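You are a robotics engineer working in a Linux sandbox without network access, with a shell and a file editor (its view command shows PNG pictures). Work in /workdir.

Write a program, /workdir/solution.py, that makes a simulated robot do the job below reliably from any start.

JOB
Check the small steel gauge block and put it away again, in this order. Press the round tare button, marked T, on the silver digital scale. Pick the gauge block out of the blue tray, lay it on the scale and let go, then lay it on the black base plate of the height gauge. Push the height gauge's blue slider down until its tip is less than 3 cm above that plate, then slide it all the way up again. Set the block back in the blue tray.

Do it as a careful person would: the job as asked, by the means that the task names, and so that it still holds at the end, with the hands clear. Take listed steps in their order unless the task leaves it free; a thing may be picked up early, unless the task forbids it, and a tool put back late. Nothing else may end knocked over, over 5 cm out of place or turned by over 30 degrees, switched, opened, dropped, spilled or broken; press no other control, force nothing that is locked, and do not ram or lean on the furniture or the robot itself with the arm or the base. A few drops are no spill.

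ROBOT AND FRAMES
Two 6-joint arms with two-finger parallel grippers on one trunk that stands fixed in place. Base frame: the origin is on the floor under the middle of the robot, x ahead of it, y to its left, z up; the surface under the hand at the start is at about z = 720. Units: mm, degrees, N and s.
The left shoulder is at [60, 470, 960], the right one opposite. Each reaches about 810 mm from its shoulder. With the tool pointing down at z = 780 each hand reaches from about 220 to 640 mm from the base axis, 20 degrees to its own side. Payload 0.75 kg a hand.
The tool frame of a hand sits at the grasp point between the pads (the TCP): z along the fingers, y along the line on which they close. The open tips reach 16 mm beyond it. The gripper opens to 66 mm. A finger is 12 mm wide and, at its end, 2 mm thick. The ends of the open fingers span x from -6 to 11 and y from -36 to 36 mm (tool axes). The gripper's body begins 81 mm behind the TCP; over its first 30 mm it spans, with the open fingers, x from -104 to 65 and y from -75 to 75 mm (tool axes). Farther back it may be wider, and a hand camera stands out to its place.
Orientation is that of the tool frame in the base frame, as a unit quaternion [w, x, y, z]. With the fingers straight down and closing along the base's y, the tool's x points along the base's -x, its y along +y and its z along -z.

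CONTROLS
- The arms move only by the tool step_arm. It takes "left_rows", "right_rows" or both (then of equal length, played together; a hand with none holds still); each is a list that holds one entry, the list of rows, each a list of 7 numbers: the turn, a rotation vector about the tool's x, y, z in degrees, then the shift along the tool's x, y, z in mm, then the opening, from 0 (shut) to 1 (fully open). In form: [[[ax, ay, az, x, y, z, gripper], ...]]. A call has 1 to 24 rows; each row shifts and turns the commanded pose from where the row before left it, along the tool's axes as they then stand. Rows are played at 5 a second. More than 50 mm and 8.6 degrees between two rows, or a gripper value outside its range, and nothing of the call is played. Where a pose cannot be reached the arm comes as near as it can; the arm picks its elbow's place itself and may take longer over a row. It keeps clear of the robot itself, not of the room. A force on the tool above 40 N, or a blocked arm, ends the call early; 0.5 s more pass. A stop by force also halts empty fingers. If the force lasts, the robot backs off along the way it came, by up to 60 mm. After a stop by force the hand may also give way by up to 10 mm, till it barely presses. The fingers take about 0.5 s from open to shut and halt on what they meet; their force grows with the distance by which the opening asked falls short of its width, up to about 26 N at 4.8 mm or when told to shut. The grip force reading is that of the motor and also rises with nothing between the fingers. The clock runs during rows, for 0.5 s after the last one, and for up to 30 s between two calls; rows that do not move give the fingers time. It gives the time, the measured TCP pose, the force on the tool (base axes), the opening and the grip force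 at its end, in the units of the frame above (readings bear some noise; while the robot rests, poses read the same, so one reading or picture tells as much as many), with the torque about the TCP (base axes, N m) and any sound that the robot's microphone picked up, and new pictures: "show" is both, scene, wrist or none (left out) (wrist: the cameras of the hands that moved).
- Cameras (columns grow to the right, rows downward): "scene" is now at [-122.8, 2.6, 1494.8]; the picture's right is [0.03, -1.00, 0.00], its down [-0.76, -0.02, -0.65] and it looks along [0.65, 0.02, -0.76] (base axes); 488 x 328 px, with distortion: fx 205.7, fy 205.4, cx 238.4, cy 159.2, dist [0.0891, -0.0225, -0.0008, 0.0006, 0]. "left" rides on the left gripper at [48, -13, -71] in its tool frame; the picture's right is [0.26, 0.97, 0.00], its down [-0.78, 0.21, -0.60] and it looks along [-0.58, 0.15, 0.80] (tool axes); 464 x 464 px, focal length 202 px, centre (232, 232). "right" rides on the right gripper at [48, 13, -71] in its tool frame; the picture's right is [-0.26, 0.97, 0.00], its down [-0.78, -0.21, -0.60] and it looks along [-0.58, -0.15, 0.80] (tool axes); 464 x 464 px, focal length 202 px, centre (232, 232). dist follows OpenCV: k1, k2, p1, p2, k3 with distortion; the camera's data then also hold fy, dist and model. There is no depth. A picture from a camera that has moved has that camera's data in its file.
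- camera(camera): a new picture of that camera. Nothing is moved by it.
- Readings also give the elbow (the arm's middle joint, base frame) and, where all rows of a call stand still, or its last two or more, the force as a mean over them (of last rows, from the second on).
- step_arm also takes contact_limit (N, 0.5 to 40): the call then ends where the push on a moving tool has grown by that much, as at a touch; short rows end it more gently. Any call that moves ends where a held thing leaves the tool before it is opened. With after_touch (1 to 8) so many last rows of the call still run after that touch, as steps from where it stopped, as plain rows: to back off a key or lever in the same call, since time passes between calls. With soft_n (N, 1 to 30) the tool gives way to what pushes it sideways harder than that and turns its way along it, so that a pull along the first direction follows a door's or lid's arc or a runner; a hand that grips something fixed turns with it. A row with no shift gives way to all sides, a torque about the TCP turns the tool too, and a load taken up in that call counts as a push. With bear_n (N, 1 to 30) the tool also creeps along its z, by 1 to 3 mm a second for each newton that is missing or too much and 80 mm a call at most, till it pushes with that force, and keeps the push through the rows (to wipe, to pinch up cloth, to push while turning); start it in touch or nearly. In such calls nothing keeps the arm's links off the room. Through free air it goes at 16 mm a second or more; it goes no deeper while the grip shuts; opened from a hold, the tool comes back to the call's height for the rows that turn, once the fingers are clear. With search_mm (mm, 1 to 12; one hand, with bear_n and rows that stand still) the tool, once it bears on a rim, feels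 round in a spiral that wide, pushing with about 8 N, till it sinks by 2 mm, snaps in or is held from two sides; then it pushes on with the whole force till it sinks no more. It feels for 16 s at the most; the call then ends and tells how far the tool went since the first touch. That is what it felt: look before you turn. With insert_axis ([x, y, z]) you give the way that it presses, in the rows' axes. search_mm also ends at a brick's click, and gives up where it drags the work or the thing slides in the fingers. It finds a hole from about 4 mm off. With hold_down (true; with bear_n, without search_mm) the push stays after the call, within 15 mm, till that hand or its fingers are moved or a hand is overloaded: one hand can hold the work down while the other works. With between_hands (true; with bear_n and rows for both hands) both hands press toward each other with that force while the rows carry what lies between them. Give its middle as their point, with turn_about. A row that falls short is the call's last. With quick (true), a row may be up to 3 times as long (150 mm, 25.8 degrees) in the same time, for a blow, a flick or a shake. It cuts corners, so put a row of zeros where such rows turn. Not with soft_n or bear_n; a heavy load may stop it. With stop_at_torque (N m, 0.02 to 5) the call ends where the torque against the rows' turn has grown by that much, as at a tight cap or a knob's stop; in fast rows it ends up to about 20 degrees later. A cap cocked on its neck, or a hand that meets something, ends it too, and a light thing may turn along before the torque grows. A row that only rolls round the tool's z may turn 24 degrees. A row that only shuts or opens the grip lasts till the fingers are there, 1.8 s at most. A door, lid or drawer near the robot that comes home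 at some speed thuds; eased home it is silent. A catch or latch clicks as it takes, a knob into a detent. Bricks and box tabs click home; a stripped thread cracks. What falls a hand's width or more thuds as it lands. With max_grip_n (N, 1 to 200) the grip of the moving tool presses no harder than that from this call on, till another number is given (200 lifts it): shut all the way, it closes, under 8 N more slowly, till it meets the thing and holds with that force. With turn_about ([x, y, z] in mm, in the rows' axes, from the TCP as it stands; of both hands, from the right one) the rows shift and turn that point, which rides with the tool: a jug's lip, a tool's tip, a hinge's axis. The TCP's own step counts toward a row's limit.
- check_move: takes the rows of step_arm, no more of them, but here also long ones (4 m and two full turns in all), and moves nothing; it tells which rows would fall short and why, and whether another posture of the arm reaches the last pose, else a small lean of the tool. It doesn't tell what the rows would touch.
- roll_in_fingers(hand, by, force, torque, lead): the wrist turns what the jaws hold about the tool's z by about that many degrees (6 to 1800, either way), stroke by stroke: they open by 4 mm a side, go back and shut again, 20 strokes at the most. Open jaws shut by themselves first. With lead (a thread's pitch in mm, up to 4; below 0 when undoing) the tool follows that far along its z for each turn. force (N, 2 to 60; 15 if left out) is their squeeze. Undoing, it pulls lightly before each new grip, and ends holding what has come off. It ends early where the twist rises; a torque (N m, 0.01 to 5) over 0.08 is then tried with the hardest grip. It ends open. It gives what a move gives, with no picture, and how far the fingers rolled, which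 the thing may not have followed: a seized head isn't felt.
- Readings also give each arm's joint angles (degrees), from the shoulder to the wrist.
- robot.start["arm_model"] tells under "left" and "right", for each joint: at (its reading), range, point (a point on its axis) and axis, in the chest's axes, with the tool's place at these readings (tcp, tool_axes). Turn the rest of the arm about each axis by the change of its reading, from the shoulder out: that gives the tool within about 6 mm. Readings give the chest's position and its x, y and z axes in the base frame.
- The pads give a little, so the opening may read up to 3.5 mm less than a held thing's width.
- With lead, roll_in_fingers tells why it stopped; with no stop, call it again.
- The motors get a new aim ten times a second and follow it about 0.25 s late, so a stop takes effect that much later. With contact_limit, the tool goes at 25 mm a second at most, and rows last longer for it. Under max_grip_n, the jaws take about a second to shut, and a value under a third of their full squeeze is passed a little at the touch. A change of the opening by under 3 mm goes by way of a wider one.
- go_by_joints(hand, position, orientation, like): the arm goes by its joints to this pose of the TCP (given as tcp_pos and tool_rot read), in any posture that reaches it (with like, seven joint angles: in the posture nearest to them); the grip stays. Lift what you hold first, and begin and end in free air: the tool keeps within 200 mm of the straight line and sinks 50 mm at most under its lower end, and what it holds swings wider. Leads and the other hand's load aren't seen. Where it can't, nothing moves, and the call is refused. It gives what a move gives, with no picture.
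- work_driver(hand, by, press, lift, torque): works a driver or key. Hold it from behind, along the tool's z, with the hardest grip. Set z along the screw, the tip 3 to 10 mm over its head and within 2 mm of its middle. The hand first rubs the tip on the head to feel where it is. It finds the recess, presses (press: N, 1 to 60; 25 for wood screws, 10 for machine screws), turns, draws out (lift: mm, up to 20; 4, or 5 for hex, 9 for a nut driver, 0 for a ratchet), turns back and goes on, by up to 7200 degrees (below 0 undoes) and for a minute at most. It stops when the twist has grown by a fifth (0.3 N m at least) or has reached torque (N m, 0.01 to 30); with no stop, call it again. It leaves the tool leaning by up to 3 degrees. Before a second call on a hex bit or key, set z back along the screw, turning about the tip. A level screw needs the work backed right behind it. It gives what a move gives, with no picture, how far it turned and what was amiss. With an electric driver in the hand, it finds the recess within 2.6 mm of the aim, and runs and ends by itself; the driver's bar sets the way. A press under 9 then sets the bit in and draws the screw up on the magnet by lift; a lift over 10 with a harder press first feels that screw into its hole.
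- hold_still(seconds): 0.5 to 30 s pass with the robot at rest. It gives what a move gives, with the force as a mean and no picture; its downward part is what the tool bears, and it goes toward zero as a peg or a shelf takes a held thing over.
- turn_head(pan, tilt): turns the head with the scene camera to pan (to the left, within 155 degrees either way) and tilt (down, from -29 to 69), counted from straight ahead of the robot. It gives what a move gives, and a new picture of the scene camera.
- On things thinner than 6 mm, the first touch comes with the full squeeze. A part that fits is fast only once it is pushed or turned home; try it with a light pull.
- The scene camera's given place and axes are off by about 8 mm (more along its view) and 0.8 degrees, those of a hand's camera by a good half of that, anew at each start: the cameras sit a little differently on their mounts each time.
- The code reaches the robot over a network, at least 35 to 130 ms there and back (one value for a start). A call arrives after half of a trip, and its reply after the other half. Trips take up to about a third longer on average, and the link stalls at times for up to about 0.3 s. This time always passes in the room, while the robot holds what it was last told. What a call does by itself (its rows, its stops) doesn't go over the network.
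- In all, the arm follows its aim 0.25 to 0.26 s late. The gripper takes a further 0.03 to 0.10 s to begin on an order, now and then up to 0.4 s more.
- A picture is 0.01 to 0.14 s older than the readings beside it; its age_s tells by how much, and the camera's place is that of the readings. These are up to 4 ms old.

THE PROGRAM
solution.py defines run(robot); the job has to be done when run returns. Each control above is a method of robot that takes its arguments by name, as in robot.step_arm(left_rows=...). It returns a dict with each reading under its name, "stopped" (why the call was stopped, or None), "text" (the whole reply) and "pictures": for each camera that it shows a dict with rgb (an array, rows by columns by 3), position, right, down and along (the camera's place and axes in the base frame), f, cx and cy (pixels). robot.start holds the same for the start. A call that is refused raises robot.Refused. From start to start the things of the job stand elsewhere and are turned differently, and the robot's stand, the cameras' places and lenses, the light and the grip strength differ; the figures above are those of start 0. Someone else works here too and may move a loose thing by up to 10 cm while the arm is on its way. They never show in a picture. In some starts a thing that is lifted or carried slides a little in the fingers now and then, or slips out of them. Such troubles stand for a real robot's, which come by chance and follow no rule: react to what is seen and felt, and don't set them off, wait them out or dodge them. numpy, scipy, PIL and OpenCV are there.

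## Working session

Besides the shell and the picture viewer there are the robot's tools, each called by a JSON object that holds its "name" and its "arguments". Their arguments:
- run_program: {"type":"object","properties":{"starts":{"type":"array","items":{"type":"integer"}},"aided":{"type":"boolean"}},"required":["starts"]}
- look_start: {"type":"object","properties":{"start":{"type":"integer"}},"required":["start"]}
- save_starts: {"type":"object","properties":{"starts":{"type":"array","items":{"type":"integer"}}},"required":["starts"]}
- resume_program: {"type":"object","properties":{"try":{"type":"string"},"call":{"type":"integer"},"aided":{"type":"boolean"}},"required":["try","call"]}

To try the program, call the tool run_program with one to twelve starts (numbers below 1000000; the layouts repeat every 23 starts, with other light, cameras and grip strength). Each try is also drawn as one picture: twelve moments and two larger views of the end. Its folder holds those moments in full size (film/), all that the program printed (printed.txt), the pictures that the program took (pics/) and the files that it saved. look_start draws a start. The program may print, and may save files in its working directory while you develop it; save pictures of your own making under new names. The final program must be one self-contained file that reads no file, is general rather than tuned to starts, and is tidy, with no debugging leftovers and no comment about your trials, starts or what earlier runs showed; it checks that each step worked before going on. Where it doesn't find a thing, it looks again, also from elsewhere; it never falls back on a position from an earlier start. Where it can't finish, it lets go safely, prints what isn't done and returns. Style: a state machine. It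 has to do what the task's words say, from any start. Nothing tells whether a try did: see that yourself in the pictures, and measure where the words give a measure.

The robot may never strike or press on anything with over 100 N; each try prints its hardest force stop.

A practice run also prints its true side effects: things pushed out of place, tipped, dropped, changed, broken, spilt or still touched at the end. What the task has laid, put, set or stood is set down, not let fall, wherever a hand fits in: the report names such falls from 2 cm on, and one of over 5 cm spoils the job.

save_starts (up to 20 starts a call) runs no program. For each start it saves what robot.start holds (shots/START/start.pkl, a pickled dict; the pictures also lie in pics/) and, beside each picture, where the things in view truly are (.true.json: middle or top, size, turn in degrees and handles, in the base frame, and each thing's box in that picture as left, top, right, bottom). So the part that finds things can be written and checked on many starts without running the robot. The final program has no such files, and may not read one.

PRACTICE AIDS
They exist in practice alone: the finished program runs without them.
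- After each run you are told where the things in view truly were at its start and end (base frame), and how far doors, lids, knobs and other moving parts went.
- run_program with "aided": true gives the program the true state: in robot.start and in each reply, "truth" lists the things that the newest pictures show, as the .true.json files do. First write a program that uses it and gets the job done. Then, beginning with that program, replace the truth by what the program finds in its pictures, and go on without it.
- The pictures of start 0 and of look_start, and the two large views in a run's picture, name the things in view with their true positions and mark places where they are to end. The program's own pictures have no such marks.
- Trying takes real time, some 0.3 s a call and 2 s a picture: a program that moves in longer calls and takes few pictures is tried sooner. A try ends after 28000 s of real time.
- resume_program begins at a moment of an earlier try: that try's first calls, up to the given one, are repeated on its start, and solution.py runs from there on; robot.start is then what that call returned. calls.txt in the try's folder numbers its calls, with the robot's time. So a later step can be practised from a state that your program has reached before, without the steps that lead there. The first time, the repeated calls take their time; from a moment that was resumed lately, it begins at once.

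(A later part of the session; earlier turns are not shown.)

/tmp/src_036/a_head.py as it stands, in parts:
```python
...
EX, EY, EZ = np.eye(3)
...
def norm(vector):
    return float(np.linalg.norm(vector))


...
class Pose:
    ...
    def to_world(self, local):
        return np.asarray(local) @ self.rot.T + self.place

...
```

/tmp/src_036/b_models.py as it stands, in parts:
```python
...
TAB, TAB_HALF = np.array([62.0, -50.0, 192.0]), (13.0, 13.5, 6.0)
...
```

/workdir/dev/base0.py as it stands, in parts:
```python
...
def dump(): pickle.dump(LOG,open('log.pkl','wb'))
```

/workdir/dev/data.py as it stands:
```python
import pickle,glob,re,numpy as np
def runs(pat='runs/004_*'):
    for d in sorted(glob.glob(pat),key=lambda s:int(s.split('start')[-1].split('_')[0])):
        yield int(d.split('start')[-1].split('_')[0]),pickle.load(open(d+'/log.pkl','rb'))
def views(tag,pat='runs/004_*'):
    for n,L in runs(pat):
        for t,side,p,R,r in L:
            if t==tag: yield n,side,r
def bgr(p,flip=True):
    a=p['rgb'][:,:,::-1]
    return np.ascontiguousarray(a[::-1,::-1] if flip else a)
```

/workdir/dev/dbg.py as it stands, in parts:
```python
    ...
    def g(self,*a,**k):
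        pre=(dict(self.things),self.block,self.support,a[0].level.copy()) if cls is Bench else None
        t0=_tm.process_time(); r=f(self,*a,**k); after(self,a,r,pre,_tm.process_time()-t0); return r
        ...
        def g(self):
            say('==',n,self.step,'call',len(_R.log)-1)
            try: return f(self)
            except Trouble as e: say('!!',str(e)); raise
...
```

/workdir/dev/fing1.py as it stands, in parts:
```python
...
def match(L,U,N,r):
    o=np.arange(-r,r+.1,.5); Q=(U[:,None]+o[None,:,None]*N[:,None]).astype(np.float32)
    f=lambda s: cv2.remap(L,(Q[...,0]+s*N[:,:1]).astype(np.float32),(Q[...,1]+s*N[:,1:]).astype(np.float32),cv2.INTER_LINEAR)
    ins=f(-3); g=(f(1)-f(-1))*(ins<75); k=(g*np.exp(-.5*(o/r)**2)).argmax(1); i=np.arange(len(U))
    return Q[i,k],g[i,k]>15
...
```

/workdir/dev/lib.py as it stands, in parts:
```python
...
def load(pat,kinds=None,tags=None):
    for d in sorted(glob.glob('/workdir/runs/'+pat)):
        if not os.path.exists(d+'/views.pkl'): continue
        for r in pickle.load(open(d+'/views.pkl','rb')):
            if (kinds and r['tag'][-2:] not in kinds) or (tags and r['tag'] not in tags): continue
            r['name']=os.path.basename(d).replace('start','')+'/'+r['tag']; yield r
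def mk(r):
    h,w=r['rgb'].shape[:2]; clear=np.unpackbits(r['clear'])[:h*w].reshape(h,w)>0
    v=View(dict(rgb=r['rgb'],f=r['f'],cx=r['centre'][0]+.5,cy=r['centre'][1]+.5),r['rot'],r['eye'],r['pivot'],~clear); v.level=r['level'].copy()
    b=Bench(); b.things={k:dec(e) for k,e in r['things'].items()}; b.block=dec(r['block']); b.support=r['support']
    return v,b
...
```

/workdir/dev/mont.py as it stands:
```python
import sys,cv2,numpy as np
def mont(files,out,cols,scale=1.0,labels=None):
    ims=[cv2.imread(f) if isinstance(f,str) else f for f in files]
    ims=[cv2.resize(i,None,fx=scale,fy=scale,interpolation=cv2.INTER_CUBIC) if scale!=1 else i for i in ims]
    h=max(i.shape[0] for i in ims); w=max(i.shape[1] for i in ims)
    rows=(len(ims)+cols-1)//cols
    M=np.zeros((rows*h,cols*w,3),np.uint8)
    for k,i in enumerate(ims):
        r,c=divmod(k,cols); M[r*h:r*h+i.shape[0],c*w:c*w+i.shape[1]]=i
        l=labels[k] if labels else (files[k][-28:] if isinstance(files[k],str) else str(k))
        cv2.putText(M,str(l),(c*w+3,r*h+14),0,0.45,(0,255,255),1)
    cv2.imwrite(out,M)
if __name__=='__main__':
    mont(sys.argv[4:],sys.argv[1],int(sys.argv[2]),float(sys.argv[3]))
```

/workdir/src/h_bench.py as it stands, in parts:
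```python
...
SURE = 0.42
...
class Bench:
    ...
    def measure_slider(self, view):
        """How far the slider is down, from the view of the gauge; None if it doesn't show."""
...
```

```bash
cd /workdir; awk '/== slide_down/{c++} c>=1' runs/036_start108/trace.txt | cut -c1-200 | head -150
```

```text
== slide_down 4 call 90
  plan_fork right Fork(bearing=40, tilt=70, roll=-90) 0.8s
   #91 l 182.0 12 [324.9, 476.3, 1121.2] miss [-5.1, 6.3, 1.2] F [-0.3, -0.7, -8.1] w 65.9 0.1 j -16.1
   #92 l 182.9 1 [327.5, 470.0, 1126.0] miss [-2.5, 0.0, 6.0] F [-10.7, 3.7, -9.9] w 65.9 0.1 j -15.9
   #93 r 187.0 16 [489.4, -98.6, 954.3] miss [5.8, -5.6, -3.6] F [-7.9, -14.2, 2.7] w 0.0 25.4 j 33.1
   #94 r 188.7 0 [489.9, -97.4, 954.0] miss  F [-6.9, -12.9, 2.1] w 65.8 0.1 j 33.3
   #95 r 189.5 0 [489.9, -97.2, 954.1] miss  F [-6.2, -11.4, 4.3] w 65.8 0.1 j 33.3
  25sv OK gauge 0.51 0.52 [603.8, -14.2, 720.0] -42.24 0.02 lv [3.8, 5.1, -4.2]  0.6s
   #96 r 190.9 0 [489.9, -96.9, 945.9] miss  F [-6.2, -10.7, 3.3] w 65.8 0.1 j 33.3
  26sl OK gauge 0.53 0.52 [604.5, -14.0, 720.0] -42.4 0.38 lv [3.9, 4.8, -5.2]  0.5s
   #97 r 192.9 3 [549.4, -85.0, 936.6] miss [-1.3, 1.8, 1.3] F [-10.3, -10.8, 3.1] w 50.2 0.0 j 40.2
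   #98 r 193.6 0 [549.6, -84.4, 936.8] miss  F [-7.9, -7.4, 3.9] w 50.2 0.1 j 40.2
  27sl OK gauge 0.5 0.49 [604.9, -14.1, 720.0] -43.37 0.83 lv [4.4, 4.3, -6.9]  0.5s
   #99 r 195.2 1 [573.0, -87.3, 927.6] miss [0.7, -0.0, 1.0] F [-12.6, -14.4, 3.3] w 50.2 0.1 j 43.7
   #100 r 195.9 0 [573.1, -87.2, 927.7] miss  F [-12.8, -13.7, 3.4] w 50.2 0.0 j 43.8
  28sl OK gauge 0.47 0.41 [604.4, -15.1, 720.0] -43.06 1.16 lv [4.7, 3.9, -7.8]  0.5s
   #101 r 197.8 3 [593.3, -90.7, 916.4] miss [-1.5, -1.1, -1.6] F [-13.9, -13.0, 3.4] w 50.2 0.0 j 46.6
   #102 r 199.0 2 [606.0, -89.7, 913.7] miss [-0.0, 0.5, -0.2] F [-15.5, -15.2, 4.8] w 50.2 0.1 j 48.6
   #103 r 200.6 0 [606.8, -89.4, 914.0] miss  F [-13.3, -14.2, 3.5] w 29.9 0.0 j 48.8
   #104 r 201.9 3 [607.5, -88.4, 897.6] miss [1.5, 1.8, 2.4] F [-14.2, -13.7, 6.5] w 30.2 0.1 j 50.6
   #105 r 203.5 4 [607.3, -88.7, 882.1] miss [1.3, 1.5, 5.7] F [3.4, 3.5, 5.1] w 30.3 0.4 j 52.4
   #106 r 205.0 4 [605.0, -92.3, 851.3] miss [-1.0, -2.1, -6.3] F [-11.2, -13.8, 7.6] w 30.2 0.6 j 55.3
   #107 r 206.2 2 [605.5, -91.4, 836.7] miss [-0.5, -1.2, -2.1] F [-12.1, -14.2, 9.1] w 30.2 1.0 j 57.3
   #108 r 207.2 1 [606.1, -90.1, 837.1] miss [0.1, 0.1, -1.7] F [-10.1, -10.7, 5.3] w 30.0 0.0 j 57.4
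   #109 r 208.7 0 [606.3, -89.6, 837.6] miss  F [-6.1, -6.7, 5.7] w 66.0 0.2 j 57.5
   #110 r 209.5 0 [606.3, -89.6, 837.6] miss  F [-5.2, -6.6, 4.2] w 66.0 0.1 j 57.5
  29sl FAIL lv [4.7, 3.9, -7.8]  0.7s
!! the slider did not show
== recover 4 call 110
   #111 r 211.5 0 [606.3, -89.6, 837.4] miss  F [-5.1, -6.1, 5.0] w 66.0 0.1 j 57.5
   #112 r 212.7 2 [599.7, -92.4, 827.2] miss [0.2, -2.5, -18.2] F [13.8, 11.9, -8.1] w 66.0 0.0 j 57.5
   #113 r 214.1 3 [591.2, -90.6, 843.3] miss [-0.7, -1.1, -4.9] F [15.8, 15.3, -9.6] w 66.0 0.1 j 54.7
   #114 r 215.2 2 [582.6, -89.6, 852.6] miss [-0.9, -0.6, 1.4] F [15.1, 15.4, -9.6] w 66.0 0.1 j 52.9
   #115 r 216.4 2 [572.7, -87.1, 855.8] miss [0.5, 1.3, 0.5] F [13.6, 16.4, -10.0] w 66.0 0.0 j 51.7
   #116 r 218.0 4 [550.1, -88.0, 864.3] miss [0.4, -0.8, 0.8] F [12.7, 14.4, -10.4] w 66.0 0.1 j 48.3
== slide_down 4 call 116
  plan_fork right Fork(bearing=40, tilt=70, roll=-90) 0.8s
   #117 r 220.0 2 [486.3, -84.4, 887.6] miss [2.3, -0.7, 0.1] F [7.7, 9.9, -8.4] w 66.0 0.0 j 40.7
   #118 r 220.8 0 [486.0, -84.6, 887.8] miss  F [7.8, 8.9, -7.3] w 66.0 0.2 j 40.7
  30sv OK gauge 0.52 0.59 [606.1, -9.1, 720.0] -40.99 73.5 lv [3.7, 5.1, -4.4]  0.6s
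   #119 r 222.2 0 [485.6, -84.6, 891.6] miss  F [7.8, 10.6, -7.3] w 66.0 0.1 j 40.7
  31sl OK gauge 0.54 0.59 [606.2, -9.2, 720.0] -40.98 73.87 lv [3.6, 5.3, -3.8]  0.6s
   #120 r 224.6 4 [550.9, -81.1, 881.8] miss [-3.3, 2.3, 20.1] F [-11.7, -11.3, 5.1] w 49.9 0.0 j 46.9
   #121 r 225.5 1 [553.2, -82.5, 862.6] miss [-1.0, 0.9, 0.9] F [-10.3, -13.5, 7.3] w 49.9 0.0 j 49.2
   #122 r 226.3 0 [553.3, -82.4, 862.5] miss  F [-9.8, -12.5, 5.7] w 49.9 0.0 j 49.3
  32sl OK gauge 0.53 0.48 [602.9, -11.6, 720.0] -41.38 74.47 lv [3.8, 4.8, -7.9]  0.7s
   #123 r 228.0 1 [572.1, -84.6, 852.3] miss [-0.8, 1.2, -0.6] F [-12.5, -13.3, 6.2] w 49.9 0.1 j 51.8
   #124 r 228.8 0 [572.3, -84.5, 852.2] miss  F [-12.7, -12.9, 5.9] w 49.9 0.1 j 51.8
  33sl OK gauge 0.47 0.38 [603.4, -12.1, 720.0] -42.22 75.78 lv [4.2, 4.1, -9.8]  0.5s
   #125 r 230.6 3 [597.4, -87.4, 842.8] miss [2.6, -0.6, -0.6] F [-14.8, -14.4, 6.9] w 49.9 0.0 j 55.4
   #126 r 231.6 1 [597.3, -87.8, 841.8] miss [2.5, -1.0, -1.6] F [-1.1, 0.6, 1.7] w 49.9 0.0 j 55.4
   #127 r 232.5 1 [594.8, -87.6, 839.2] miss [-0.0, -0.8, -4.2] F [8.6, 8.2, -1.6] w 49.9 0.0 j 55.4
   #128 r 233.7 2 [602.2, -85.5, 845.0] miss [-3.9, 1.8, 5.7] F [-13.8, -13.5, 6.6] w 49.9 0.0 j 55.8
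   #129 r 234.7 1 [605.7, -87.5, 839.4] miss [-0.4, -0.2, 0.1] F [-14.4, -15.0, 5.8] w 49.9 0.0 j 56.8
   #130 r 236.2 0 [606.4, -87.0, 840.1] miss  F [-12.6, -13.8, 6.5] w 30.0 0.0 j 56.8
   #131 r 237.2 1 [606.7, -87.5, 838.3] miss [0.6, -0.2, -0.4] F [-15.0, -15.2, 7.2] w 30.0 0.0 j 57.0
   #132 r 238.1 1 [606.9, -87.2, 838.7] miss [0.8, 0.1, -0.0] F [-6.5, -6.2, 4.3] w 30.0 0.0 j 57.0
   #133 r 239.7 0 [607.7, -89.6, 836.3] miss  F [-4.8, -4.8, 4.2] w 66.0 0.1 j 57.2
   #134 r 240.4 0 [607.8, -89.7, 836.3] miss  F [-6.2, -5.8, 4.1] w 65.6 0.1 j 57.2
  34sl OK gauge 0.43 0.38 [604.8, -14.0, 720.0] -42.17 74.14 lv [5.1, 3.3, -9.6]  0.6s
== slide_up 5 call 134
   #135 r 242.7 0 [607.8, -89.3, 836.2] miss  F [-3.4, -2.6, 2.5] w 29.8 0.0 j 57.2
   #136 r 244.2 4 [605.7, -86.0, 853.5] miss [-1.5, 3.2, -4.3] F [4.0, 3.6, -0.2] w 30.6 2.9 j 57.5
   #137 r 245.8 4 [603.5, -84.8, 869.9] miss [-3.5, 4.4, -2.0] F [3.8, 6.5, -0.8] w 30.6 3.2 j 57.5
   #138 r 247.1 3 [605.0, -86.7, 883.3] miss [-2.0, 2.5, -2.9] F [-2.4, 3.7, -0.9] w 30.6 2.4 j 57.5
   #139 r 248.5 3 [607.0, -89.7, 901.3] miss [-0.0, -0.5, 0.9] F [2.6, 7.2, -1.5] w 30.6 2.4 j 57.5
   #140 r 249.9 3 [606.0, -89.5, 910.5] miss [-1.1, -0.3, -4.3] F [-10.3, -6.3, 1.7] w 30.6 3.4 j 57.6
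   #141 r 251.0 2 [608.0, -91.3, 916.6] miss [0.9, -2.1, -3.0] F [-11.0, -9.0, 1.1] w 30.6 3.0 j 57.6
   #142 r 252.2 2 [608.1, -91.4, 918.4] miss [1.0, -2.2, -4.1] F [-6.7, -3.5, -2.7] w 31.3 4.2 j 57.7
   #143 r 253.2 1 [608.0, -91.4, 918.6] miss [0.9, -2.2, -3.8] F [-9.3, -9.0, -1.7] w 31.4 5.1 j 57.7
   #144 r 254.1 1 [608.1, -91.3, 918.2] miss [0.1, 0.1, 5.6] F [-18.3, -17.2, 0.7] w 31.2 4.1 j 58.1
   #145 r 255.1 1 [608.0, -91.4, 918.0] miss [-0.1, -0.1, 5.8] F [-15.2, -15.7, 3.8] w 31.0 2.6 j 58.5
   #146 r 256.6 0 [609.7, -91.6, 925.7] miss  F [0.1, 2.0, 0.1] w 65.7 0.0 j 58.6
   #147 r 258.0 3 [603.6, -90.0, 916.5] miss [3.4, -1.1, 7.3] F [5.2, 3.8, 1.1] w 65.7 0.1 j 58.5
   #148 r 259.1 2 [593.2, -87.8, 905.3] miss [0.8, 0.8, -2.6] F [6.4, 6.1, 0.9] w 65.7 0.0 j 58.4
   #149 r 260.3 2 [583.5, -88.9, 894.5] miss [-0.0, -0.6, -11.8] F [11.0, 10.8, -6.8] w 65.7 0.1 j 58.3
   #150 r 261.4 2 [570.5, -88.3, 896.9] miss [-1.2, -0.5, -7.4] F [12.7, 13.8, -11.7] w 65.7 0.1 j 57.2
   #151 r 262.8 3 [549.7, -86.6, 900.8] miss [1.6, 0.3, 0.6] F [12.4, 13.6, -12.1] w 65.7 0.1 j 55.2
   #152 r 263.6 0 [549.5, -86.6, 900.9] miss  F [12.4, 13.6, -11.0] w 65.7 0.1 j 55.2
  35sl OK gauge 0.49 0.38 [599.4, -2.5, 720.0] -41.72 -0.61 lv [3.3, 4.5, -8.2]  0.5s
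== pick 6 call 152
  carry 3.06 left 30 1 59.0
   #153 r 269.8 18 [322.4, -477.8, 1117.3] miss [-7.6, -7.8, -2.7] F [-2.1, 1.6, -9.1] w 65.7 0.0 j -20.3
   #154 r 270.8 1 [329.3, -472.2, 1124.7] miss [-0.7, -2.2, 4.7] F [-8.9, -1.7, -10.7] w 65.7 0.2 j -19.1
   #155 l 274.1 12 [518.2, 72.0, 890.5] miss [1.9, 4.0, -4.6] F [-12.0, 12.0, 1.7] w 65.9 0.1 j 39.0
   #156 l 274.8 0 [518.9, 70.9, 890.8] miss  F [-10.3, 10.7, 1.3] w 65.9 0.1 j 39.0
  36sv OK gauge 0.59 0.56 [606.2, -24.0, 720.0] -43.99 -0.83 lv [-1.6, -2.0, 12.3]  0.7s
  37fb OK 0 0.71 0.63 [577.8, 6.6, 760.0] -129.97 0.0 lv [-1.4, -1.8, 8.6] gauge 0.2s
   #157 l 277.6 5 [575.0, 10.0, 817.0] miss [-1.3, 2.1, -13.5] F [14.3, -12.3, -1.4] w 58.8 0.0 j 70.9
   #158 l 278.6 1 [572.7, 10.8, 813.0] miss [-3.6, 2.9, -17.5] F [3.5, -1.9, -8.0] w 58.8 0.1 j 68.1
   #159 l 279.5 1 [575.3, 8.1, 828.3] miss [-1.0, 0.2, -2.2] F [8.4, -7.2, -7.0] w 58.8 0.0 j 67.6
   #160 l 280.3 0 [575.3, 7.8, 828.8] miss  F [8.5, -6.0, -7.0] w 58.8 0.0 j 67.6
  38fb OK 0 0.63 0.63 [579.2, 2.8, 760.0] -127.86 0.0 lv [-1.5, -1.9, 7.3] gauge 0.3s
   #161 l 281.8 2 [584.2, -0.9, 835.9] miss [6.5, -4.9, 37.4] F [4.0, -2.2, 5.0] w 58.8 0.1 j 69.9
   #162 l 282.8 2 [578.2, 1.7, 815.3] miss [0.5, -2.3, 16.8] F [-0.9, 2.4, 4.6] w 58.8 0.0 j 70.1 left hand out of reach, approached as far as the arm can: row 2 (row 2: joint 2 at its end (1 is at th
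   #163 l 283.5 1 [574.9, 3.9, 805.7] miss [-2.8, -0.1, 7.2] F [-6.0, 5.3, 4.8] w 58.8 0.1 j 69.7 left hand out of reach, approached as far as the arm can: row 1 (row 1: joint 2 at its end (1 is at th
   #164 l 284.3 1 [575.6, 3.7, 803.6] miss [-2.1, -0.3, 5.1] F [-13.3, 13.6, 2.8] w 58.8 0.0 j 70.7 left hand out of reach, approached as far as the arm can: row 1 (row 1: joint 2 at its end (1 is at 
   #165 l 285.0 0 [575.6, 3.8, 803.4] miss  F [-12.4, 12.6, 3.8] w 58.8 0.0 j 70.7
  39fb OK 0 0.63 0.75 [579.5, 2.5, 760.0] -130.0 0.0 lv [-1.6, -2.1, 5.7] gauge 0.4s
   #166 l 286.2 1 [574.3, 4.0, 798.9] miss [-3.8, 0.3, 3.1] F [-12.6, 11.7, 3.3] w 58.8 0.1 j 70.4 left hand out of reach, approached as far as the arm can: row 1 (row 1: joint 2 at its end (1 is at t
   #167 l 287.1 1 [574.7, 4.7, 798.5] miss [-3.4, 1.0, 5.6] F [4.3, -4.8, 4.1] w 58.8 0.1 j 70.0 left hand out of reach, approached as far as the arm can: row 1 (row 1: joint 2 at its end (1 is at the
   #168 l 287.8 1 [574.4, 5.7, 795.5] miss [-3.7, 2.0, 3.0] F [-16.8, 15.0, 4.0] w 58.8 0.1 j 70.2 left hand out of reach, approached as far as the arm can: row 1 (row 1: joint 2 at its end (1 is at t
   #169 l 288.6 1 [574.0, 5.7, 793.2] miss [-4.1, 2.0, 3.7] F [-5.7, 4.0, 4.1] w 58.8 0.1 j 70.3 left hand out of reach, approached as far as the arm can: row 1 (row 1: joint 2 at its end (1 is at the
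   #170 l 289.3 1 [574.9, 6.3, 793.4] miss [-3.2, 2.6, 5.6] F [-3.8, 1.6, 4.3] w 58.8 0.0 j 70.3 left hand out of reach, approached as far as the arm can: row 1 (row 1: joint 2 at its end (1 is at the
  sink 20.98 miss [-3.2, 2.6, 11.0]
!! something holds the fingers up
== recover 6 call 170
   #171 l 290.5 2 [569.8, 11.3, 789.5] miss [-5.1, 5.0, -30.5] F [-2.9, 2.4, -6.7] w 58.8 0.0 j 70.7
   #172 l 291.7 2 [575.3, 6.5, 819.1] miss [0.4, 0.2, -0.9] F [16.1, -14.6, -5.9] w 58.8 0.1 j 68.6
== pick 6 call 172
  carry 4.76 left 36 1 59.0
   #173 l 293.7 3 [516.7, 58.1, 887.0] miss [-1.8, 4.4, -0.6] F [1.1, -0.6, -7.8] w 58.8 0.1 j 37.2
   #174 l 295.9 0 [517.5, 56.8, 889.3] miss  F [8.0, -6.4, 1.7] w 65.9 0.0 j 37.2
   #175 l 296.6 0 [517.4, 56.9, 889.2] miss  F [6.8, -5.3, 1.8] w 65.9 0.0 j 37.2
  40sv OK gauge 0.57 0.59 [606.2, -25.0, 720.0] -44.19 -0.25 lv [-1.8, -2.2, 12.3]  0.7s
  41fb OK 0 0.69 0.63 [577.9, 5.1, 760.0] -129.26 0.0 lv [-1.7, -2.1, 9.3] gauge 0.2s
   #176 l 299.2 4 [579.5, -0.4, 860.1] miss [4.1, -7.6, 29.7] F [-23.5, 20.8, 0.4] w 59.0 0.1 j 59.1
   #177 l 300.4 2 [577.5, 5.6, 836.4] miss [2.1, -1.6, 6.0] F [2.8, -3.4, 4.5] w 59.0 0.0 j 60.6
   #178 l 301.3 1 [574.8, 8.4, 825.5] miss [-0.6, 1.2, -4.9] F [-20.1, 17.0, 2.9] w 59.0 0.1 j 61.1
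   #179 l 302.1 0 [574.9, 8.4, 825.5] miss  F [-18.4, 17.4, 2.5] w 59.0 0.1 j 61.2
  42fb OK 0 0.64 0.63 [578.3, 2.5, 760.0] -130.2 0.0 lv [-1.9, -2.3, 7.1] gauge 0.4s
   #180 l 303.7 2 [573.4, 5.5, 796.7] miss [-2.4, 0.9, -1.7] F [-20.6, 18.6, 4.7] w 59.0 0.0 j 63.9
   #181 l 304.6 1 [577.0, 5.8, 798.4] miss [1.2, 1.2, -0.0] F [-21.4, 19.2, 5.2] w 59.0 0.1 j 64.2
   #182 l 305.4 0 [577.1, 5.7, 798.5] miss  F [-19.1, 18.6, 4.3] w 59.0 0.0 j 64.2
  43fb OK 0 0.57 0.63 [576.8, 3.4, 760.0] -130.41 0.0 lv [-1.6, -2.1, 6.7] gauge 3.4s
   #183 l 309.8 1 [575.6, 3.5, 795.3] miss [1.3, -2.0, 3.2] F [-3.9, 3.4, 4.3] w 59.0 0.1 j 64.1
   #184 l 310.8 1 [573.8, 4.9, 789.2] miss [-0.5, -0.6, -0.1] F [-2.3, 1.7, 5.1] w 59.0 0.1 j 64.2
   #185 l 311.7 1 [574.0, 4.8, 787.9] miss [-0.3, -0.7, 2.1] F [4.0, -4.0, 4.6] w 59.0 0.0 j 64.3
   #186 l 312.8 1 [574.0, 5.8, 784.4] miss [-0.3, 0.3, -0.8] F [-3.5, 3.0, 5.0] w 59.0 0.0 j 64.6
   #187 l 313.8 1 [573.4, 6.3, 779.7] miss [-0.9, 0.8, -2.2] F [-19.7, 18.6, 4.7] w 59.0 0.0 j 65.2
  sink None miss [-0.9, 0.8, -2.8]
   #188 l 315.3 0 [573.3, 6.4, 779.7] miss  F [-22.0, 19.7, 5.1] w 33.8 32.5 j 65.4
   #189 l 316.6 3 [568.4, 12.0, 783.7] miss [-4.9, 5.6, -31.0] F [19.6, -17.5, -8.6] w 33.8 33.1 j 64.3
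   #190 l 318.0 3 [572.4, 8.2, 810.6] miss [-0.9, 1.8, -4.1] F [2.4, -2.2, -8.0] w 33.8 33.2 j 62.2
== lay 6 call 190
   #191 l 321.8 14 [449.3, 96.9, 870.8] miss [2.2, -1.9, 19.2] F [-13.8, 8.8, -1.2] w 33.8 32.9 j 50.3
   #192 l 322.7 1 [449.6, 96.0, 858.1] miss [2.5, -2.8, 6.5] F [-21.5, 13.9, 0.5] w 33.8 32.9 j 52.6
   #193 l 323.5 0 [449.6, 95.9, 858.1] miss  F [-21.1, 12.5, 1.4] w 33.8 33.3 j 52.6
  44sv OK tray 0.65 0.48 [388.9, 44.4, 720.0] -46.1 0.0 lv [-2.7, -2.4, 1.9]  0.6s
   #194 l 325.6 4 [394.4, 46.5, 799.2] miss [3.1, -0.2, 3.5] F [3.5, -1.1, 4.5] w 33.8 33.1 j 54.3
   #195 l 326.4 0 [394.2, 46.5, 798.9] miss  F [2.6, -0.5, 4.8] w 33.8 32.3 j 54.3
  45tr OK tray 0.53 0.29 [388.8, 41.8, 720.0] -46.61 0.0 lv [-2.7, -2.2, 0.7]  0.4s
   #196 l 328.0 2 [390.1, 47.3, 756.4] miss [-1.0, 3.2, -1.3] F [-11.9, 9.8, 5.0] w 33.8 32.6 j 58.6
   #197 l 328.9 1 [391.1, 42.5, 757.1] miss [-0.0, -1.6, -0.6] F [-17.6, 14.9, 5.3] w 33.8 32.9 j 59.3
   #198 l 329.9 1 [391.4, 42.3, 752.2] miss [0.3, -1.8, 1.1] F [4.9, -3.6, 2.9] w 33.8 32.5 j 59.5
   #199 l 330.8 1 [390.2, 43.4, 747.0] miss [-0.9, -0.7, -0.9] F [4.2, -2.9, 2.6] w 33.8 32.8 j 59.9
   #200 l 331.8 1 [389.9, 44.2, 746.0] miss [-1.2, 0.1, 1.5] F [-9.7, 5.4, 5.8] w 33.8 33.2 j 60.0
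   #201 l 332.8 1 [390.6, 43.7, 745.9] miss [-0.5, -0.4, 2.4] F [-18.4, 13.1, 8.2] w 33.8 33.3 j 60.3
   #202 l 333.7 1 [392.5, 42.4, 745.8] miss [1.4, -1.7, 2.4] F [-17.5, 13.9, 9.9] w 33.8 33.2 j 60.8
  sink 6.3 miss [1.4, -1.7, 2.1]
```

```bash
cd /workdir; python dev/mont.py /workdir/v/m.jpg 3 1 runs/036_start106/{27sl,29sl,30sl,34sl,35sl}.jpg runs/036_start108/29sl.jpg; cat dev/lib.py; cat dev/sum.py
```

```text
import sys,glob,os; sys.path.insert(0,'/workdir/dev'); os.chdir('/workdir')
for f in sorted(glob.glob('/workdir/src/*.py')): exec(compile(open(f).read(),f,'exec'))
from data import *
from mont import mont
import time
def draw(v,things,level=None,s=2,flip=True):
    im=cv2.resize(np.ascontiguousarray(v.rgb[:,:,::-1]),None,fx=s,fy=s,interpolation=cv2.INTER_CUBIC)
    m=cv2.resize((~v.clear).astype(np.uint8),None,fx=s,fy=s,interpolation=0)>0; im[m,2]=np.minimum(im[m,2],215)+40
    for t in things:
        i,n,to,f=v.matches(t,level,[o for o in things if o is not t],1.0)
        for u,ff in zip(v.pixels(t.to_world(t.edge_places()[i]),level),f): cv2.circle(im,tuple(np.rint((u+.5)*s-.5).astype(int)),1,(0,255,0) if ff>.3 else (0,0,255),-1)
    return np.ascontiguousarray(im[::-1,::-1]) if flip else im
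def truths(r):
    b=[t for t in r['truth'] if t['name']=='gauge block'][0]; yaw=b['yaw']+90; c=np.array(b['centre']); R=yawed(yaw)
    return {k:Thing(m,*(c+R@v)[:2],yaw) for k,m,v in(('tray',TRAY,(0,0,0)),('scale',SCALE,(120,-180,0)),('gauge',GAUGE,(195,100,0)))}
def dec(e):
    if e is None: return None
    m=MODELS[e[0]] if e[0] in MODELS else (BLOCK_LIES+list(LEANING.values()))[e[0]]
    return Thing(m,e[1],e[2],e[4],e[3],e[5])
def load(pat,kinds=None,tags=None):
    for d in sorted(glob.glob('/workdir/runs/'+pat)):
        if not os.path.exists(d+'/views.pkl'): continue
        for r in pickle.load(open(d+'/views.pkl','rb')):
            if (kinds and r['tag'][-2:] not in kinds) or (tags and r['tag'] not in tags): continue
            r['name']=os.path.basename(d).replace('start','')+'/'+r['tag']; yield r
def mk(r):
    h,w=r['rgb'].shape[:2]; clear=np.unpackbits(r['clear'])[:h*w].reshape(h,w)>0
    v=View(dict(rgb=r['rgb'],f=r['f'],cx=r['centre'][0]+.5,cy=r['centre'][1]+.5),r['rot'],r['eye'],r['pivot'],~clear); v.level=r['level'].copy()
    b=Bench(); b.things={k:dec(e) for k,e in r['things'].items()}; b.block=dec(r['block']); b.support=r['support']
    return v,b
def sheet(ims,cols,out='/workdir/v/m.jpg',names=None):
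    ims=[i.copy() for i in ims]
    for i,n in zip(ims,names or []): cv2.putText(i,n,(3,14),0,0.5,(0,255,255),1)
    H=max(i.shape[0] for i in ims);W=max(i.shape[1] for i in ims)
    ims=[np.pad(i,((0,H-i.shape[0]),(0,W-i.shape[1]),(0,0))) for i in ims]
    while len(ims)%cols: ims.append(np.zeros_like(ims[0]))
    cv2.imwrite(out,np.vstack([np.hstack(ims[i:i+cols]) for i in range(0,len(ims),cols)]))
def plan_vantage(h,B,pose,d): return cheapest(vantages(h,B,pose,d),'a place to look from')[1]
import sys,glob,re,numpy as np
for d in sorted(glob.glob(f'/workdir/runs/{sys.argv[1]}_*'),key=lambda s:int(s.split('start')[-1])):
    try: T=open(d+'/trace.txt').read().split('\n')
    except Exception: print(d,'no trace'); continue
    out=[];st='';mx={};t=0
    for l in T:
        if l.startswith('=='):
            st=l.split()[1]
            if st not in('recover',): out.append('|'+{'slide_down':'DN','slide_up':'UP','seek_block':'seek'}.get(st,st))
        elif l.startswith('!!'): out.append('!!'+l[3:50]+'!!')
        elif (m:=re.match(r'\s+(\d+)(\w\w) (OK|FAIL)(?: (\S+) (\S+))?',l)):
            ok=m[3]=='OK'
            if not ok: out.append(f'{m[1]}{m[2]}X')
            elif m[4]=="lv": pass
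            elif len(sys.argv)>2 or float(m[5])<(0.3 if m[2]=="sb" else 0.45) or (m[4] in '12'): out.append(f'{m[1]}{m[2]}{"" if m[4] not in "12" else "L"+m[4]}{m[5][1:4]}')
        elif (m:=re.match(r'\s+sink (\S+) miss \[(.*)\]',l)): out.append('s%+.0f'%eval(m[2])[2]+('n' if m[1]=='None' else ''))
        elif (m:=re.search(r'#\d+ . (\S+) .*F \[(.*?)\]',l)):
            t=float(m[1]); F=np.linalg.norm(eval(m[2]))
            if F>34: out.append(f'F{F:.0f}')
            if 'heard' in l and 'click' not in l: out.append(l[l.index('heard'):][:30])
    print(d.split('/')[-1],f'{t:.0f}s',' '.join(out)[:900])
```

View /workdir/v/m.jpg

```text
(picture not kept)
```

```bash
cd /workdir; cat > dev/slstat.py <<'E'
import sys; sys.path.insert(0,'/workdir/dev')
from lib import *
import lib
SURE0=SURE
rows=[]
for pat in sys.argv[1:]:
  for r in load(pat,kinds=['sl']):
    v,b=mk(r); g=b.things['gauge']; before=g.travel
    d=norm(g.to_world(TAB-g.travel*EZ)-v.pivot)
    lib.SURE=0.0
    t=b.measure_slider(v); f=b.things['gauge']
    rows.append((r['name'],d,before,t,f.score,f.seen,f.evidence,norm(f.place-g.place)))
import pickle; pickle.dump(rows,open('/tmp/slrows.pkl','wb'))
for lo,hi in((0,22),(22,50),(50,80),(80,400)):
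  for down in (0,1):
    s=[r for r in rows if lo<=r[1]<hi and (r[2]>40)==down]
    if s:
        sc=np.array([r[4] for r in s]); print(lo,hi,down,len(s),np.percentile(sc,[0,5,25,50,100]).round(2))
        for r in sorted(s,key=lambda r:r[4])[:6]: print('    ',r[0],*np.round(r[1:],2))
E
time python dev/slstat.py '026*' '027*' '029*' '036*'
```

```text
0 22 1 56 [0.37 0.38 0.47 0.51 0.59]
     036_106/50sl 9.68 79.69 79.05 0.37 0.39 0.08 3.58
     036_106/40sl 11.19 78.74 78.24 0.37 0.39 0.08 3.24
     036_106/75sl 10.13 79.51 79.13 0.38 0.39 0.09 3.55
     036_106/30sl 12.17 73.97 78.54 0.38 0.39 0.09 4.17
     036_106/60sl 10.13 79.55 78.76 0.38 0.39 0.09 2.61
     036_106/35sl 10.36 78.79 79.24 0.39 0.39 0.09 3.92
22 50 0 50 [0.45 0.49 0.54 0.56 0.61]
     036_106/29sl 43.53 0.55 1.13 0.45 0.42 0.12 2.26
     036_108/28sl 48.89 0.83 1.16 0.47 0.41 0.13 1.07
     026_77/28sl 47.22 1.64 0.62 0.48 0.44 0.14 1.22
     029_99/33sl 45.55 0.65 0.93 0.5 0.43 0.15 0.48
     027_85/28sl 49.84 0.99 1.54 0.5 0.44 0.15 0.44
     036_115/28sl 42.89 0.69 0.88 0.51 0.37 0.14 0.39
22 50 1 12 [0.45 0.45 0.45 0.46 0.56]
     036_106/64sl 45.36 78.02 79.28 0.45 0.39 0.11 1.84
     036_106/69sl 45.85 78.21 79.77 0.45 0.39 0.12 2.08
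     036_106/74sl 45.63 78.29 79.51 0.45 0.39 0.12 1.61
     036_106/54sl 45.49 78.45 79.59 0.45 0.39 0.12 2.17
     036_106/59sl 45.16 78.38 79.55 0.45 0.39 0.12 2.03
     036_106/44sl 44.7 77.65 79.69 0.45 0.39 0.12 2.1
50 80 0 99 [0.48 0.49 0.53 0.55 0.64]
     026_77/27sl 71.85 1.34 1.64 0.48 0.49 0.16 2.15
     036_106/28sl 68.23 0.47 0.55 0.48 0.49 0.16 5.51
     029_99/35sl 70.75 1.36 -0.96 0.49 0.4 0.13 1.02
     027_85/30sl 68.48 0.0 0.97 0.49 0.4 0.14 13.6
     036_108/35sl 67.96 0.0 -0.61 0.49 0.38 0.13 12.71
     036_108/27sl 74.03 0.38 0.83 0.5 0.49 0.16 0.36
50 80 1 10 [0.5  0.5  0.51 0.52 0.54]
     036_106/48sl 67.58 77.98 78.54 0.5 0.44 0.15 6.2
     036_106/73sl 67.46 77.2 78.29 0.51 0.46 0.16 5.69
     036_106/68sl 68.33 77.83 78.21 0.51 0.45 0.16 5.73
     036_106/33sl 67.42 77.54 77.86 0.51 0.45 0.16 5.96
     036_106/43sl 67.76 77.61 77.65 0.52 0.45 0.16 6.42
     036_106/53sl 67.18 77.13 78.45 0.52 0.44 0.16 6.79
80 400 0 50 [0.49 0.51 0.54 0.56 0.61]
     026_77/26sl 137.53 0.88 1.34 0.49 0.54 0.18 2.88
     029_99/31sl 132.83 0.87 0.65 0.49 0.55 0.18 0.77
     036_106/27sl 136.61 0.5 0.47 0.5 0.59 0.2 1.03
     029_94/26sl 152.81 1.44 1.21 0.51 0.56 0.2 0.3
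     027_86/29sl 144.27 0.48 0.62 0.52 0.53 0.19 0.33
     036_114/26sl 151.63 1.87 1.57 0.53 0.54 0.2 0.42
80 400 1 10 [0.51 0.52 0.53 0.54 0.55]
     036_106/72sl 140.87 78.02 77.2 0.51 0.61 0.21 0.78
     036_106/42sl 146.67 77.75 77.61 0.52 0.61 0.22 0.82
     036_106/62sl 144.38 78.28 77.75 0.53 0.62 0.22 0.32
     036_106/37sl 141.16 77.94 77.99 0.53 0.61 0.22 0.2
     036_106/52sl 139.92 78.37 77.13 0.53 0.61 0.22 2.42
     036_106/57sl 140.56 78.25 77.29 0.54 0.61 0.23 0.71
real	2m22.653s
user	2m17.541s
sys	0m5.086s
```

```bash
cd /workdir; cat > dev/margins.py <<'E'
import sys,glob,re,numpy as np,collections
D=collections.defaultdict(list)
for pat in sys.argv[1:]:
  for d in glob.glob(f'/workdir/runs/{pat}_*'):
    try: T=open(d+'/trace.txt').read().split('\n')
    except Exception: continue
    st='';n=collections.Counter()
    for l in T:
        if l.startswith('=='): st=l.split()[1]+l.split()[2]; n=collections.Counter()
        elif (m:=re.match(r'\s+(\d+)(\w\w) (OK|FAIL)(?: (\S+) (\S+))?',l)):
            n[m[2]]+=1
            sc=0 if m[3]=='FAIL' else (float(m[5]) if m[4]!='lv' else 0)
            D[st,m[2],min(n[m[2]],4)].append((sc,d.split('/')[-1].replace('start','')+'/'+m[1]))
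for k in sorted(D):
    s=sorted(D[k]); sc=np.array([x[0] for x in s])
    if len(s)>5: print(k,len(s),np.percentile(sc,[5,25,50]).round(2),' '.join(f'{a:.2f}:{b}' for a,b in s[:4]))
E
python dev/margins.py 020 022 026 027 029 036
```

```text
('check1', 'fb', 1) 12 [0.47 0.53 0.59] 0.44:022_62/19 0.50:022_67/36 0.51:022_64/19 0.54:022_63/19
('check1', 'sv', 1) 12 [0.66 0.68 0.7 ] 0.65:022_64/18 0.66:022_61/29 0.68:022_60/23 0.68:022_67/35
('check2', 'fb', 1) 72 [0.46 0.54 0.59] 0.38:026_71/22 0.44:026_70/16 0.44:029_99/16 0.45:020_57/16
('check2', 'sv', 1) 72 [0.58 0.67 0.72] 0.54:022_66/37 0.56:022_61/52 0.56:022_65/38 0.57:022_60/42
('check3', 'fb', 1) 71 [0.6  0.68 0.71] 0.51:027_86/27 0.58:022_66/63 0.60:020_54/24 0.60:026_71/34
('check3', 'sv', 1) 71 [0.56 0.58 0.59] 0.54:026_77/23 0.54:026_81/23 0.55:020_51/23 0.55:020_56/23
('check6', 'fb', 1) 58 [0.64 0.67 0.69] 0.57:026_80/43 0.63:036_107/40 0.64:020_54/38 0.64:026_70/38
('check6', 'sv', 1) 58 [0.59 0.62 0.64] 0.55:026_75/37 0.56:027_90/43 0.58:026_70/37 0.59:020_49/39
('drag1', 'fb', 1) 7 [0.53 0.55 0.71] 0.52:022_66/13 0.54:022_61/13 0.57:022_60/13 0.71:022_68/13
('drag1', 'fb', 2) 7 [0.56 0.58 0.59] 0.56:022_66/14 0.57:022_61/14 0.59:022_60/14 0.59:022_68/14
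('drag1', 'fb', 3) 7 [0.48 0.53 0.68] 0.48:022_60/16 0.48:022_66/16 0.59:022_68/16 0.68:022_68/21
('drag1', 'sv', 1) 7 [0.6  0.64 0.66] 0.59:022_67/12 0.63:022_61/12 0.64:022_61/18 0.66:022_60/12
('drag1', 'sv', 2) 7 [0.62 0.63 0.64] 0.62:022_68/15 0.63:022_66/15 0.63:022_67/15 0.64:022_60/15
('find0', 'ov', 1) 72 [0.57 0.64 0.68] 0.43:029_102/01 0.51:020_56/01 0.51:026_79/01 0.56:022_47/01
('find0', 'ov', 2) 72 [0.48 0.55 0.58] 0.35:020_49/02 0.44:022_64/02 0.46:022_49/02 0.47:029_97/02
('find0', 'ov', 3) 72 [0.42 0.44 0.46] 0.20:020_49/03 0.41:020_53/03 0.41:027_86/03 0.41:029_105/03
('find0', 'ov', 4) 10 [0.26 0.4  0.42] 0.15:029_102/05 0.39:027_86/04 0.40:029_102/04 0.42:020_53/04
('lay1', 'sv', 1) 12 [0.64 0.66 0.68] 0.63:022_64/16 0.64:022_60/21 0.66:022_61/27 0.66:022_63/16
('lay1', 'tr', 1) 12 [0.62 0.65 0.68] 0.61:022_49/17 0.63:022_62/17 0.64:022_60/22 0.65:022_67/34
('lay2', 'sv', 1) 73 [0.55 0.67 0.7 ] 0.00:022_65/32 0.00:022_65/35 0.53:022_60/40 0.53:022_61/50
('lay2', 'tr', 1) 72 [0.49 0.63 0.67] 0.00:022_69/36 0.46:022_68/48 0.48:022_64/36 0.48:022_65/37
('lay3', 'sv', 1) 72 [0.53 0.56 0.57] 0.51:026_81/21 0.52:029_99/26 0.52:036_108/21 0.52:036_115/21
('lay3', 'tr', 1) 72 [0.45 0.49 0.52] 0.39:026_72/28 0.41:022_69/52 0.42:022_66/60 0.44:022_69/55
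('lay6', 'sv', 1) 58 [0.57 0.61 0.63] 0.52:036_115/35 0.54:020_48/35 0.54:026_73/35 0.57:026_71/45
('lay6', 'tr', 1) 58 [0.35 0.52 0.6 ] 0.00:020_56/36 0.00:026_79/42 0.00:029_102/40 0.41:036_107/36
('pick2', 'fb', 1) 18 [0.43 0.56 0.6 ] 0.41:022_67/38 0.43:022_49/21 0.48:022_61/32 0.52:022_68/31
('pick2', 'fb', 2) 18 [0.4  0.58 0.6 ] 0.00:022_68/32 0.47:022_61/33 0.49:022_64/22 0.57:022_49/22
('pick2', 'fb', 3) 16 [0.47 0.6  0.66] 0.45:022_60/39 0.48:022_64/23 0.56:022_49/23 0.59:022_47/23
('pick2', 'sv', 1) 18 [0.61 0.66 0.67] 0.54:022_69/31 0.62:022_63/37 0.63:022_64/20 0.64:022_60/36
('pick3', 'fb', 1) 79 [0.42 0.5  0.55] 0.38:029_95/18 0.40:026_75/18 0.40:029_94/18 0.41:026_72/18
('pick3', 'fb', 2) 79 [0.43 0.56 0.6 ] 0.00:020_52/25 0.00:029_99/19 0.35:029_95/20 0.39:026_78/20
('pick3', 'fb', 3) 74 [0.51 0.58 0.63] 0.00:020_58/20 0.00:026_72/20 0.45:026_76/20 0.51:020_53/22
('pick3', 'sv', 1) 79 [0.56 0.65 0.69] 0.54:022_66/55 0.55:022_60/44 0.56:022_61/54 0.56:022_65/40
('pick6', 'fb', 1) 65 [0.65 0.69 0.71] 0.61:020_54/32 0.62:026_81/32 0.64:027_90/32 0.65:020_52/47
('pick6', 'fb', 2) 65 [0.6  0.68 0.71] 0.41:027_88/34 0.43:026_80/34 0.46:029_95/38 0.60:027_88/37
('pick6', 'fb', 3) 62 [0.58 0.66 0.69] 0.00:029_100/34 0.57:036_108/43 0.58:020_54/34 0.58:029_99/39
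('pick6', 'sv', 1) 65 [0.55 0.57 0.59] 0.52:027_88/35 0.53:020_51/31 0.54:026_70/31 0.55:020_57/31
('seek_block1', 'fb', 1) 21 [0.54 0.64 0.68] 0.44:022_49/13 0.54:022_62/13 0.62:022_64/07 0.63:022_61/07
('seek_block1', 'fb', 2) 21 [0.58 0.66 0.69] 0.53:022_49/14 0.58:022_62/14 0.59:022_64/14 0.64:022_60/08
('seek_block1', 'fb', 3) 21 [0.55 0.63 0.68] 0.53:022_65/15 0.55:022_49/15 0.55:022_67/26 0.56:022_64/15
('seek_block1', 'sb', 1) 26 [0.42 0.55 0.62] 0.40:022_60/11 0.42:022_62/11 0.42:022_66/11 0.44:022_61/11
('seek_block1', 'sv', 1) 26 [0.62 0.64 0.66] 0.61:022_60/04 0.62:022_49/10 0.63:022_69/10 0.64:022_64/10
('seek_block1', 'sv', 2) 21 [0.51 0.58 0.61] 0.51:022_60/06 0.51:022_67/06 0.57:022_64/06 0.57:022_69/06
('seek_block2', 'fb', 1) 72 [0.58 0.67 0.7 ] 0.47:022_64/32 0.54:022_49/27 0.54:022_67/49 0.56:022_61/47
('seek_block2', 'fb', 2) 72 [0.59 0.68 0.7 ] 0.46:022_67/50 0.52:022_64/33 0.57:022_66/33 0.58:022_49/28
('seek_block2', 'fb', 3) 72 [0.58 0.66 0.7 ] 0.51:022_49/29 0.52:022_61/49 0.55:022_66/34 0.56:036_106/12
('seek_block2', 'fb', 4) 14 [0.63 0.68 0.7 ] 0.61:020_54/12 0.64:020_52/12 0.68:020_48/12 0.68:020_49/14
('seek_block2', 'sb', 1) 63 [0.29 0.6  0.65] 0.00:022_61/36 0.00:022_64/25 0.28:022_65/25 0.29:022_68/40
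('seek_block2', 'sb', 2) 6 [0.   0.04 0.32] 0.00:022_64/28 0.00:022_67/44 0.18:022_61/39 0.47:022_63/31
('seek_block2', 'sv', 1) 77 [0.59 0.65 0.68] 0.50:022_66/29 0.55:022_61/35 0.56:022_64/24 0.57:029_102/10
('seek_block2', 'sv', 2) 73 [0.54 0.6  0.63] 0.51:026_73/09 0.52:020_48/09 0.52:022_63/30 0.54:026_72/09
('seek_block3', 'fb', 1) 15 [0.32 0.5  0.62] 0.00:020_58/22 0.45:036_112/24 0.46:036_111/30 0.50:020_52/27
('seek_block3', 'fb', 2) 15 [0.49 0.54 0.69] 0.47:022_65/50 0.50:020_52/29 0.50:029_99/24 0.52:026_72/25
('seek_block3', 'fb', 3) 15 [0.45 0.57 0.63] 0.42:029_99/25 0.46:026_72/26 0.50:020_52/30 0.54:022_65/51
('seek_block3', 'sb', 1) 19 [0.   0.16 0.49] 0.00:022_47/44 0.00:022_63/50 0.00:022_64/44 0.00:022_64/56
('seek_block3', 'sb', 2) 7 [0. 0. 0.] 0.00:022_47/47 0.00:022_63/53 0.00:022_64/47 0.00:022_64/59
('seek_block3', 'sb', 4) 10 [0. 0. 0.] 0.00:022_64/51 0.00:022_64/63 0.00:022_64/65 0.00:022_64/67
('seek_block3', 'sv', 1) 22 [0.61 0.62 0.64] 0.56:022_65/44 0.61:020_50/27 0.61:022_64/43 0.62:022_49/38
('seek_block3', 'sv', 2) 21 [0.55 0.61 0.64] 0.48:022_65/46 0.55:022_64/58 0.57:022_64/78 0.58:022_49/40
('seek_block3', 'sv', 3) 7 [0.5  0.57 0.64] 0.48:022_64/48 0.55:022_65/48 0.59:022_63/54 0.64:022_64/60
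('seek_block3', 'sv', 4) 12 [0.   0.52 0.59] 0.00:022_64/52 0.00:022_64/53 0.48:022_64/72 0.54:022_64/70
('seek_block6', 'fb', 1) 9 [0. 0. 0.] 0.00:020_52/51 0.00:020_52/61 0.00:020_52/71 0.00:020_52/77
('seek_block6', 'fb', 2) 8 [0.   0.32 0.49] 0.00:020_52/53 0.00:020_52/63 0.42:020_52/91 0.46:020_52/73
('seek_block6', 'sv', 1) 12 [0.59 0.6  0.62] 0.59:020_52/60 0.59:027_90/35 0.60:020_52/82 0.60:029_100/35
('seek_block6', 'sv', 2) 9 [0.53 0.6  0.62] 0.49:020_52/62 0.58:020_52/78 0.60:027_90/37 0.61:029_100/39
('slide_down4', 'sl', 1) 70 [0.51 0.54 0.55] 0.49:026_77/26 0.49:029_99/31 0.50:036_106/27 0.51:029_94/26
('slide_down4', 'sl', 2) 70 [0.5  0.53 0.56] 0.48:026_77/27 0.48:036_106/28 0.50:029_99/32 0.50:036_106/48
('slide_down4', 'sl', 3) 70 [0.45 0.52 0.55] 0.45:036_106/29 0.45:036_106/44 0.45:036_106/54 0.45:036_106/59
('slide_down4', 'sl', 4) 70 [0.   0.49 0.52] 0.00:036_106/30 0.00:036_106/35 0.00:036_106/40 0.00:036_106/45
('slide_down4', 'sv', 1) 70 [0.51 0.53 0.55] 0.48:029_99/30 0.50:026_77/25 0.51:027_86/28 0.51:029_94/25
('slide_up5', 'sl', 1) 61 [0.51 0.53 0.55] 0.49:027_85/30 0.49:029_99/35 0.49:036_108/35 0.51:020_56/30
('tare1', 'sv', 1) 60 [0.62 0.66 0.68] 0.57:027_87/04 0.60:020_54/04 0.61:036_115/04 0.62:029_95/04
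('tare1', 'tr', 1) 60 [0.6  0.66 0.68] 0.57:020_57/05 0.57:029_95/05 0.57:036_115/05 0.60:036_111/05
('tare1', 'tr', 2) 60 [0.58 0.64 0.66] 0.56:036_106/06 0.57:029_95/06 0.58:027_83/06 0.58:027_87/06
```

```bash
cd /workdir; python - <<'E'
import glob,re,numpy as np
v=[]
for d in sorted(glob.glob('runs/0[23]*')):
    try: T=open(d+'/trace.txt').read().split('\n')
    except Exception: continue
    st=''
    for l in T:
        if l.startswith('=='): st=l.split()[1]
        elif st=='slide_up' and (m:=re.match(r'\s+\d+sl OK gauge (\S+) (\S+) \[.*?\] (\S+) (\S+)',l)): v.append((float(m[4]),d))
v.sort(); print(len(v),np.percentile([x[0] for x in v],[0,5,50,95,100]),v[-6:])
E
grep -c "out of reach" runs/0{26,27,29,36}_*/trace.txt | grep -v ":0"; python dev/sum.py 036
```

```text
70 [-1.52   -1.0205 -0.17    3.321  77.56  ] [(3.27, 'runs/027_start82'), (3.31, 'runs/020_start59'), (3.33, 'runs/027_start82'), (76.43, 'runs/020_start52'), (77.47, 'runs/020_start52'), (77.56, 'runs/020_start52')]
runs/036_start108/trace.txt:8
036_start106 480s |find 03ov.44 |tare s-1 |pick |seek s+0n |lay s-0 |check |pick s+0n |lay s+2 |check |DN 30slX !!the slider did not show!! |DN 35slX !!the slider did not show!! |DN 40slX !!the slider did not show!! |DN 45slX !!the slider did not show!! |DN 50slX !!the slider did not show!! |DN 55slX !!the slider did not show!! |DN 60slX !!the slider did not show!! |DN 65slX !!the slider did not show!! |DN 70slX !!the slider did not show!! |DN 75slX !!the slider did not show!!
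036_start107 284s |find |tare s+1 |pick |seek s+0n |lay s+3 |check |pick s-0n |lay s+3 |check |DN |UP |pick s+1n |lay 36tr.41 s-0 |check |clear
036_start108 349s |find 03ov.44 |tare s+1 |pick |seek s-2n |lay s+1 |check |pick s+1n |lay s+2 |check |DN 29slX !!the slider did not show!! |DN 34sl.43 |UP |pick s+11 !!something holds the fingers up!! |pick s-3n |lay s+2 |check |clear
036_start109 277s |find |tare s-1 |pick |seek s-2n |lay s+0 |check |pick s+1n |lay s+1 |check |DN |UP |pick s+2 |lay s-1 |check |clear
036_start110 277s |find |tare s-1 |pick |seek s-0n |lay F34 s-0 |check |pick s-0n |lay s+2 |check |DN |UP |pick s-0n |lay s-1 |check |clear
036_start111 357s |find 03ov.43 |tare s-1 |pick |seek s+0n !!the block slipped out of the fingers!! |pick |seek s-1n |lay s+1 |check |pick s-1n !!the block slipped out of the fingers!! |pick |seek s-2n |lay s+1 |check |DN |UP |pick s-1n |lay s+1 |check |clear
036_start112 332s |find 03ov.43 |tare s+1 |pick |seek s+0n |lay s+2 |check |pick s-0n !!the block slipped out of the fingers!! |pick |seek s-0n |lay s+1 |check |DN |UP |pick s+0n |lay s-1 |check |clear
036_start113 278s |find |tare s+1 |pick |seek s-2n |lay s+1 |check |pick 18fb.43 s-1n |lay s-0 |check |DN |UP |pick s-1n |lay s-2 |check |clear
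036_start114 277s |find 03ov.42 |tare s+0 |pick |seek s-1n |lay s+1 |check |pick s-1n |lay s-0 |check |DN |UP |pick s-1n |lay s+0 |check |clear
036_start115 290s |find |tare s-1 |pick |seek s-1n |lay s+1 |check |pick 18fb.44 s-2n |lay s+2 |check |DN |UP |pick s-0n |lay s+1 |check |clear
036_start116 285s |find |tare s-0 |pick |seek s-2n |lay s+0 |check |pick s+0n |lay s+2 |check |DN |UP |pick s+0n |lay s+0 |check |clear
036_start117 278s |find |tare s-2 |pick |seek s+0n |lay s+1 |check |pick s-0n |lay s+2 |check |DN |UP |pick s-0n |lay s+1 |check |clear
```

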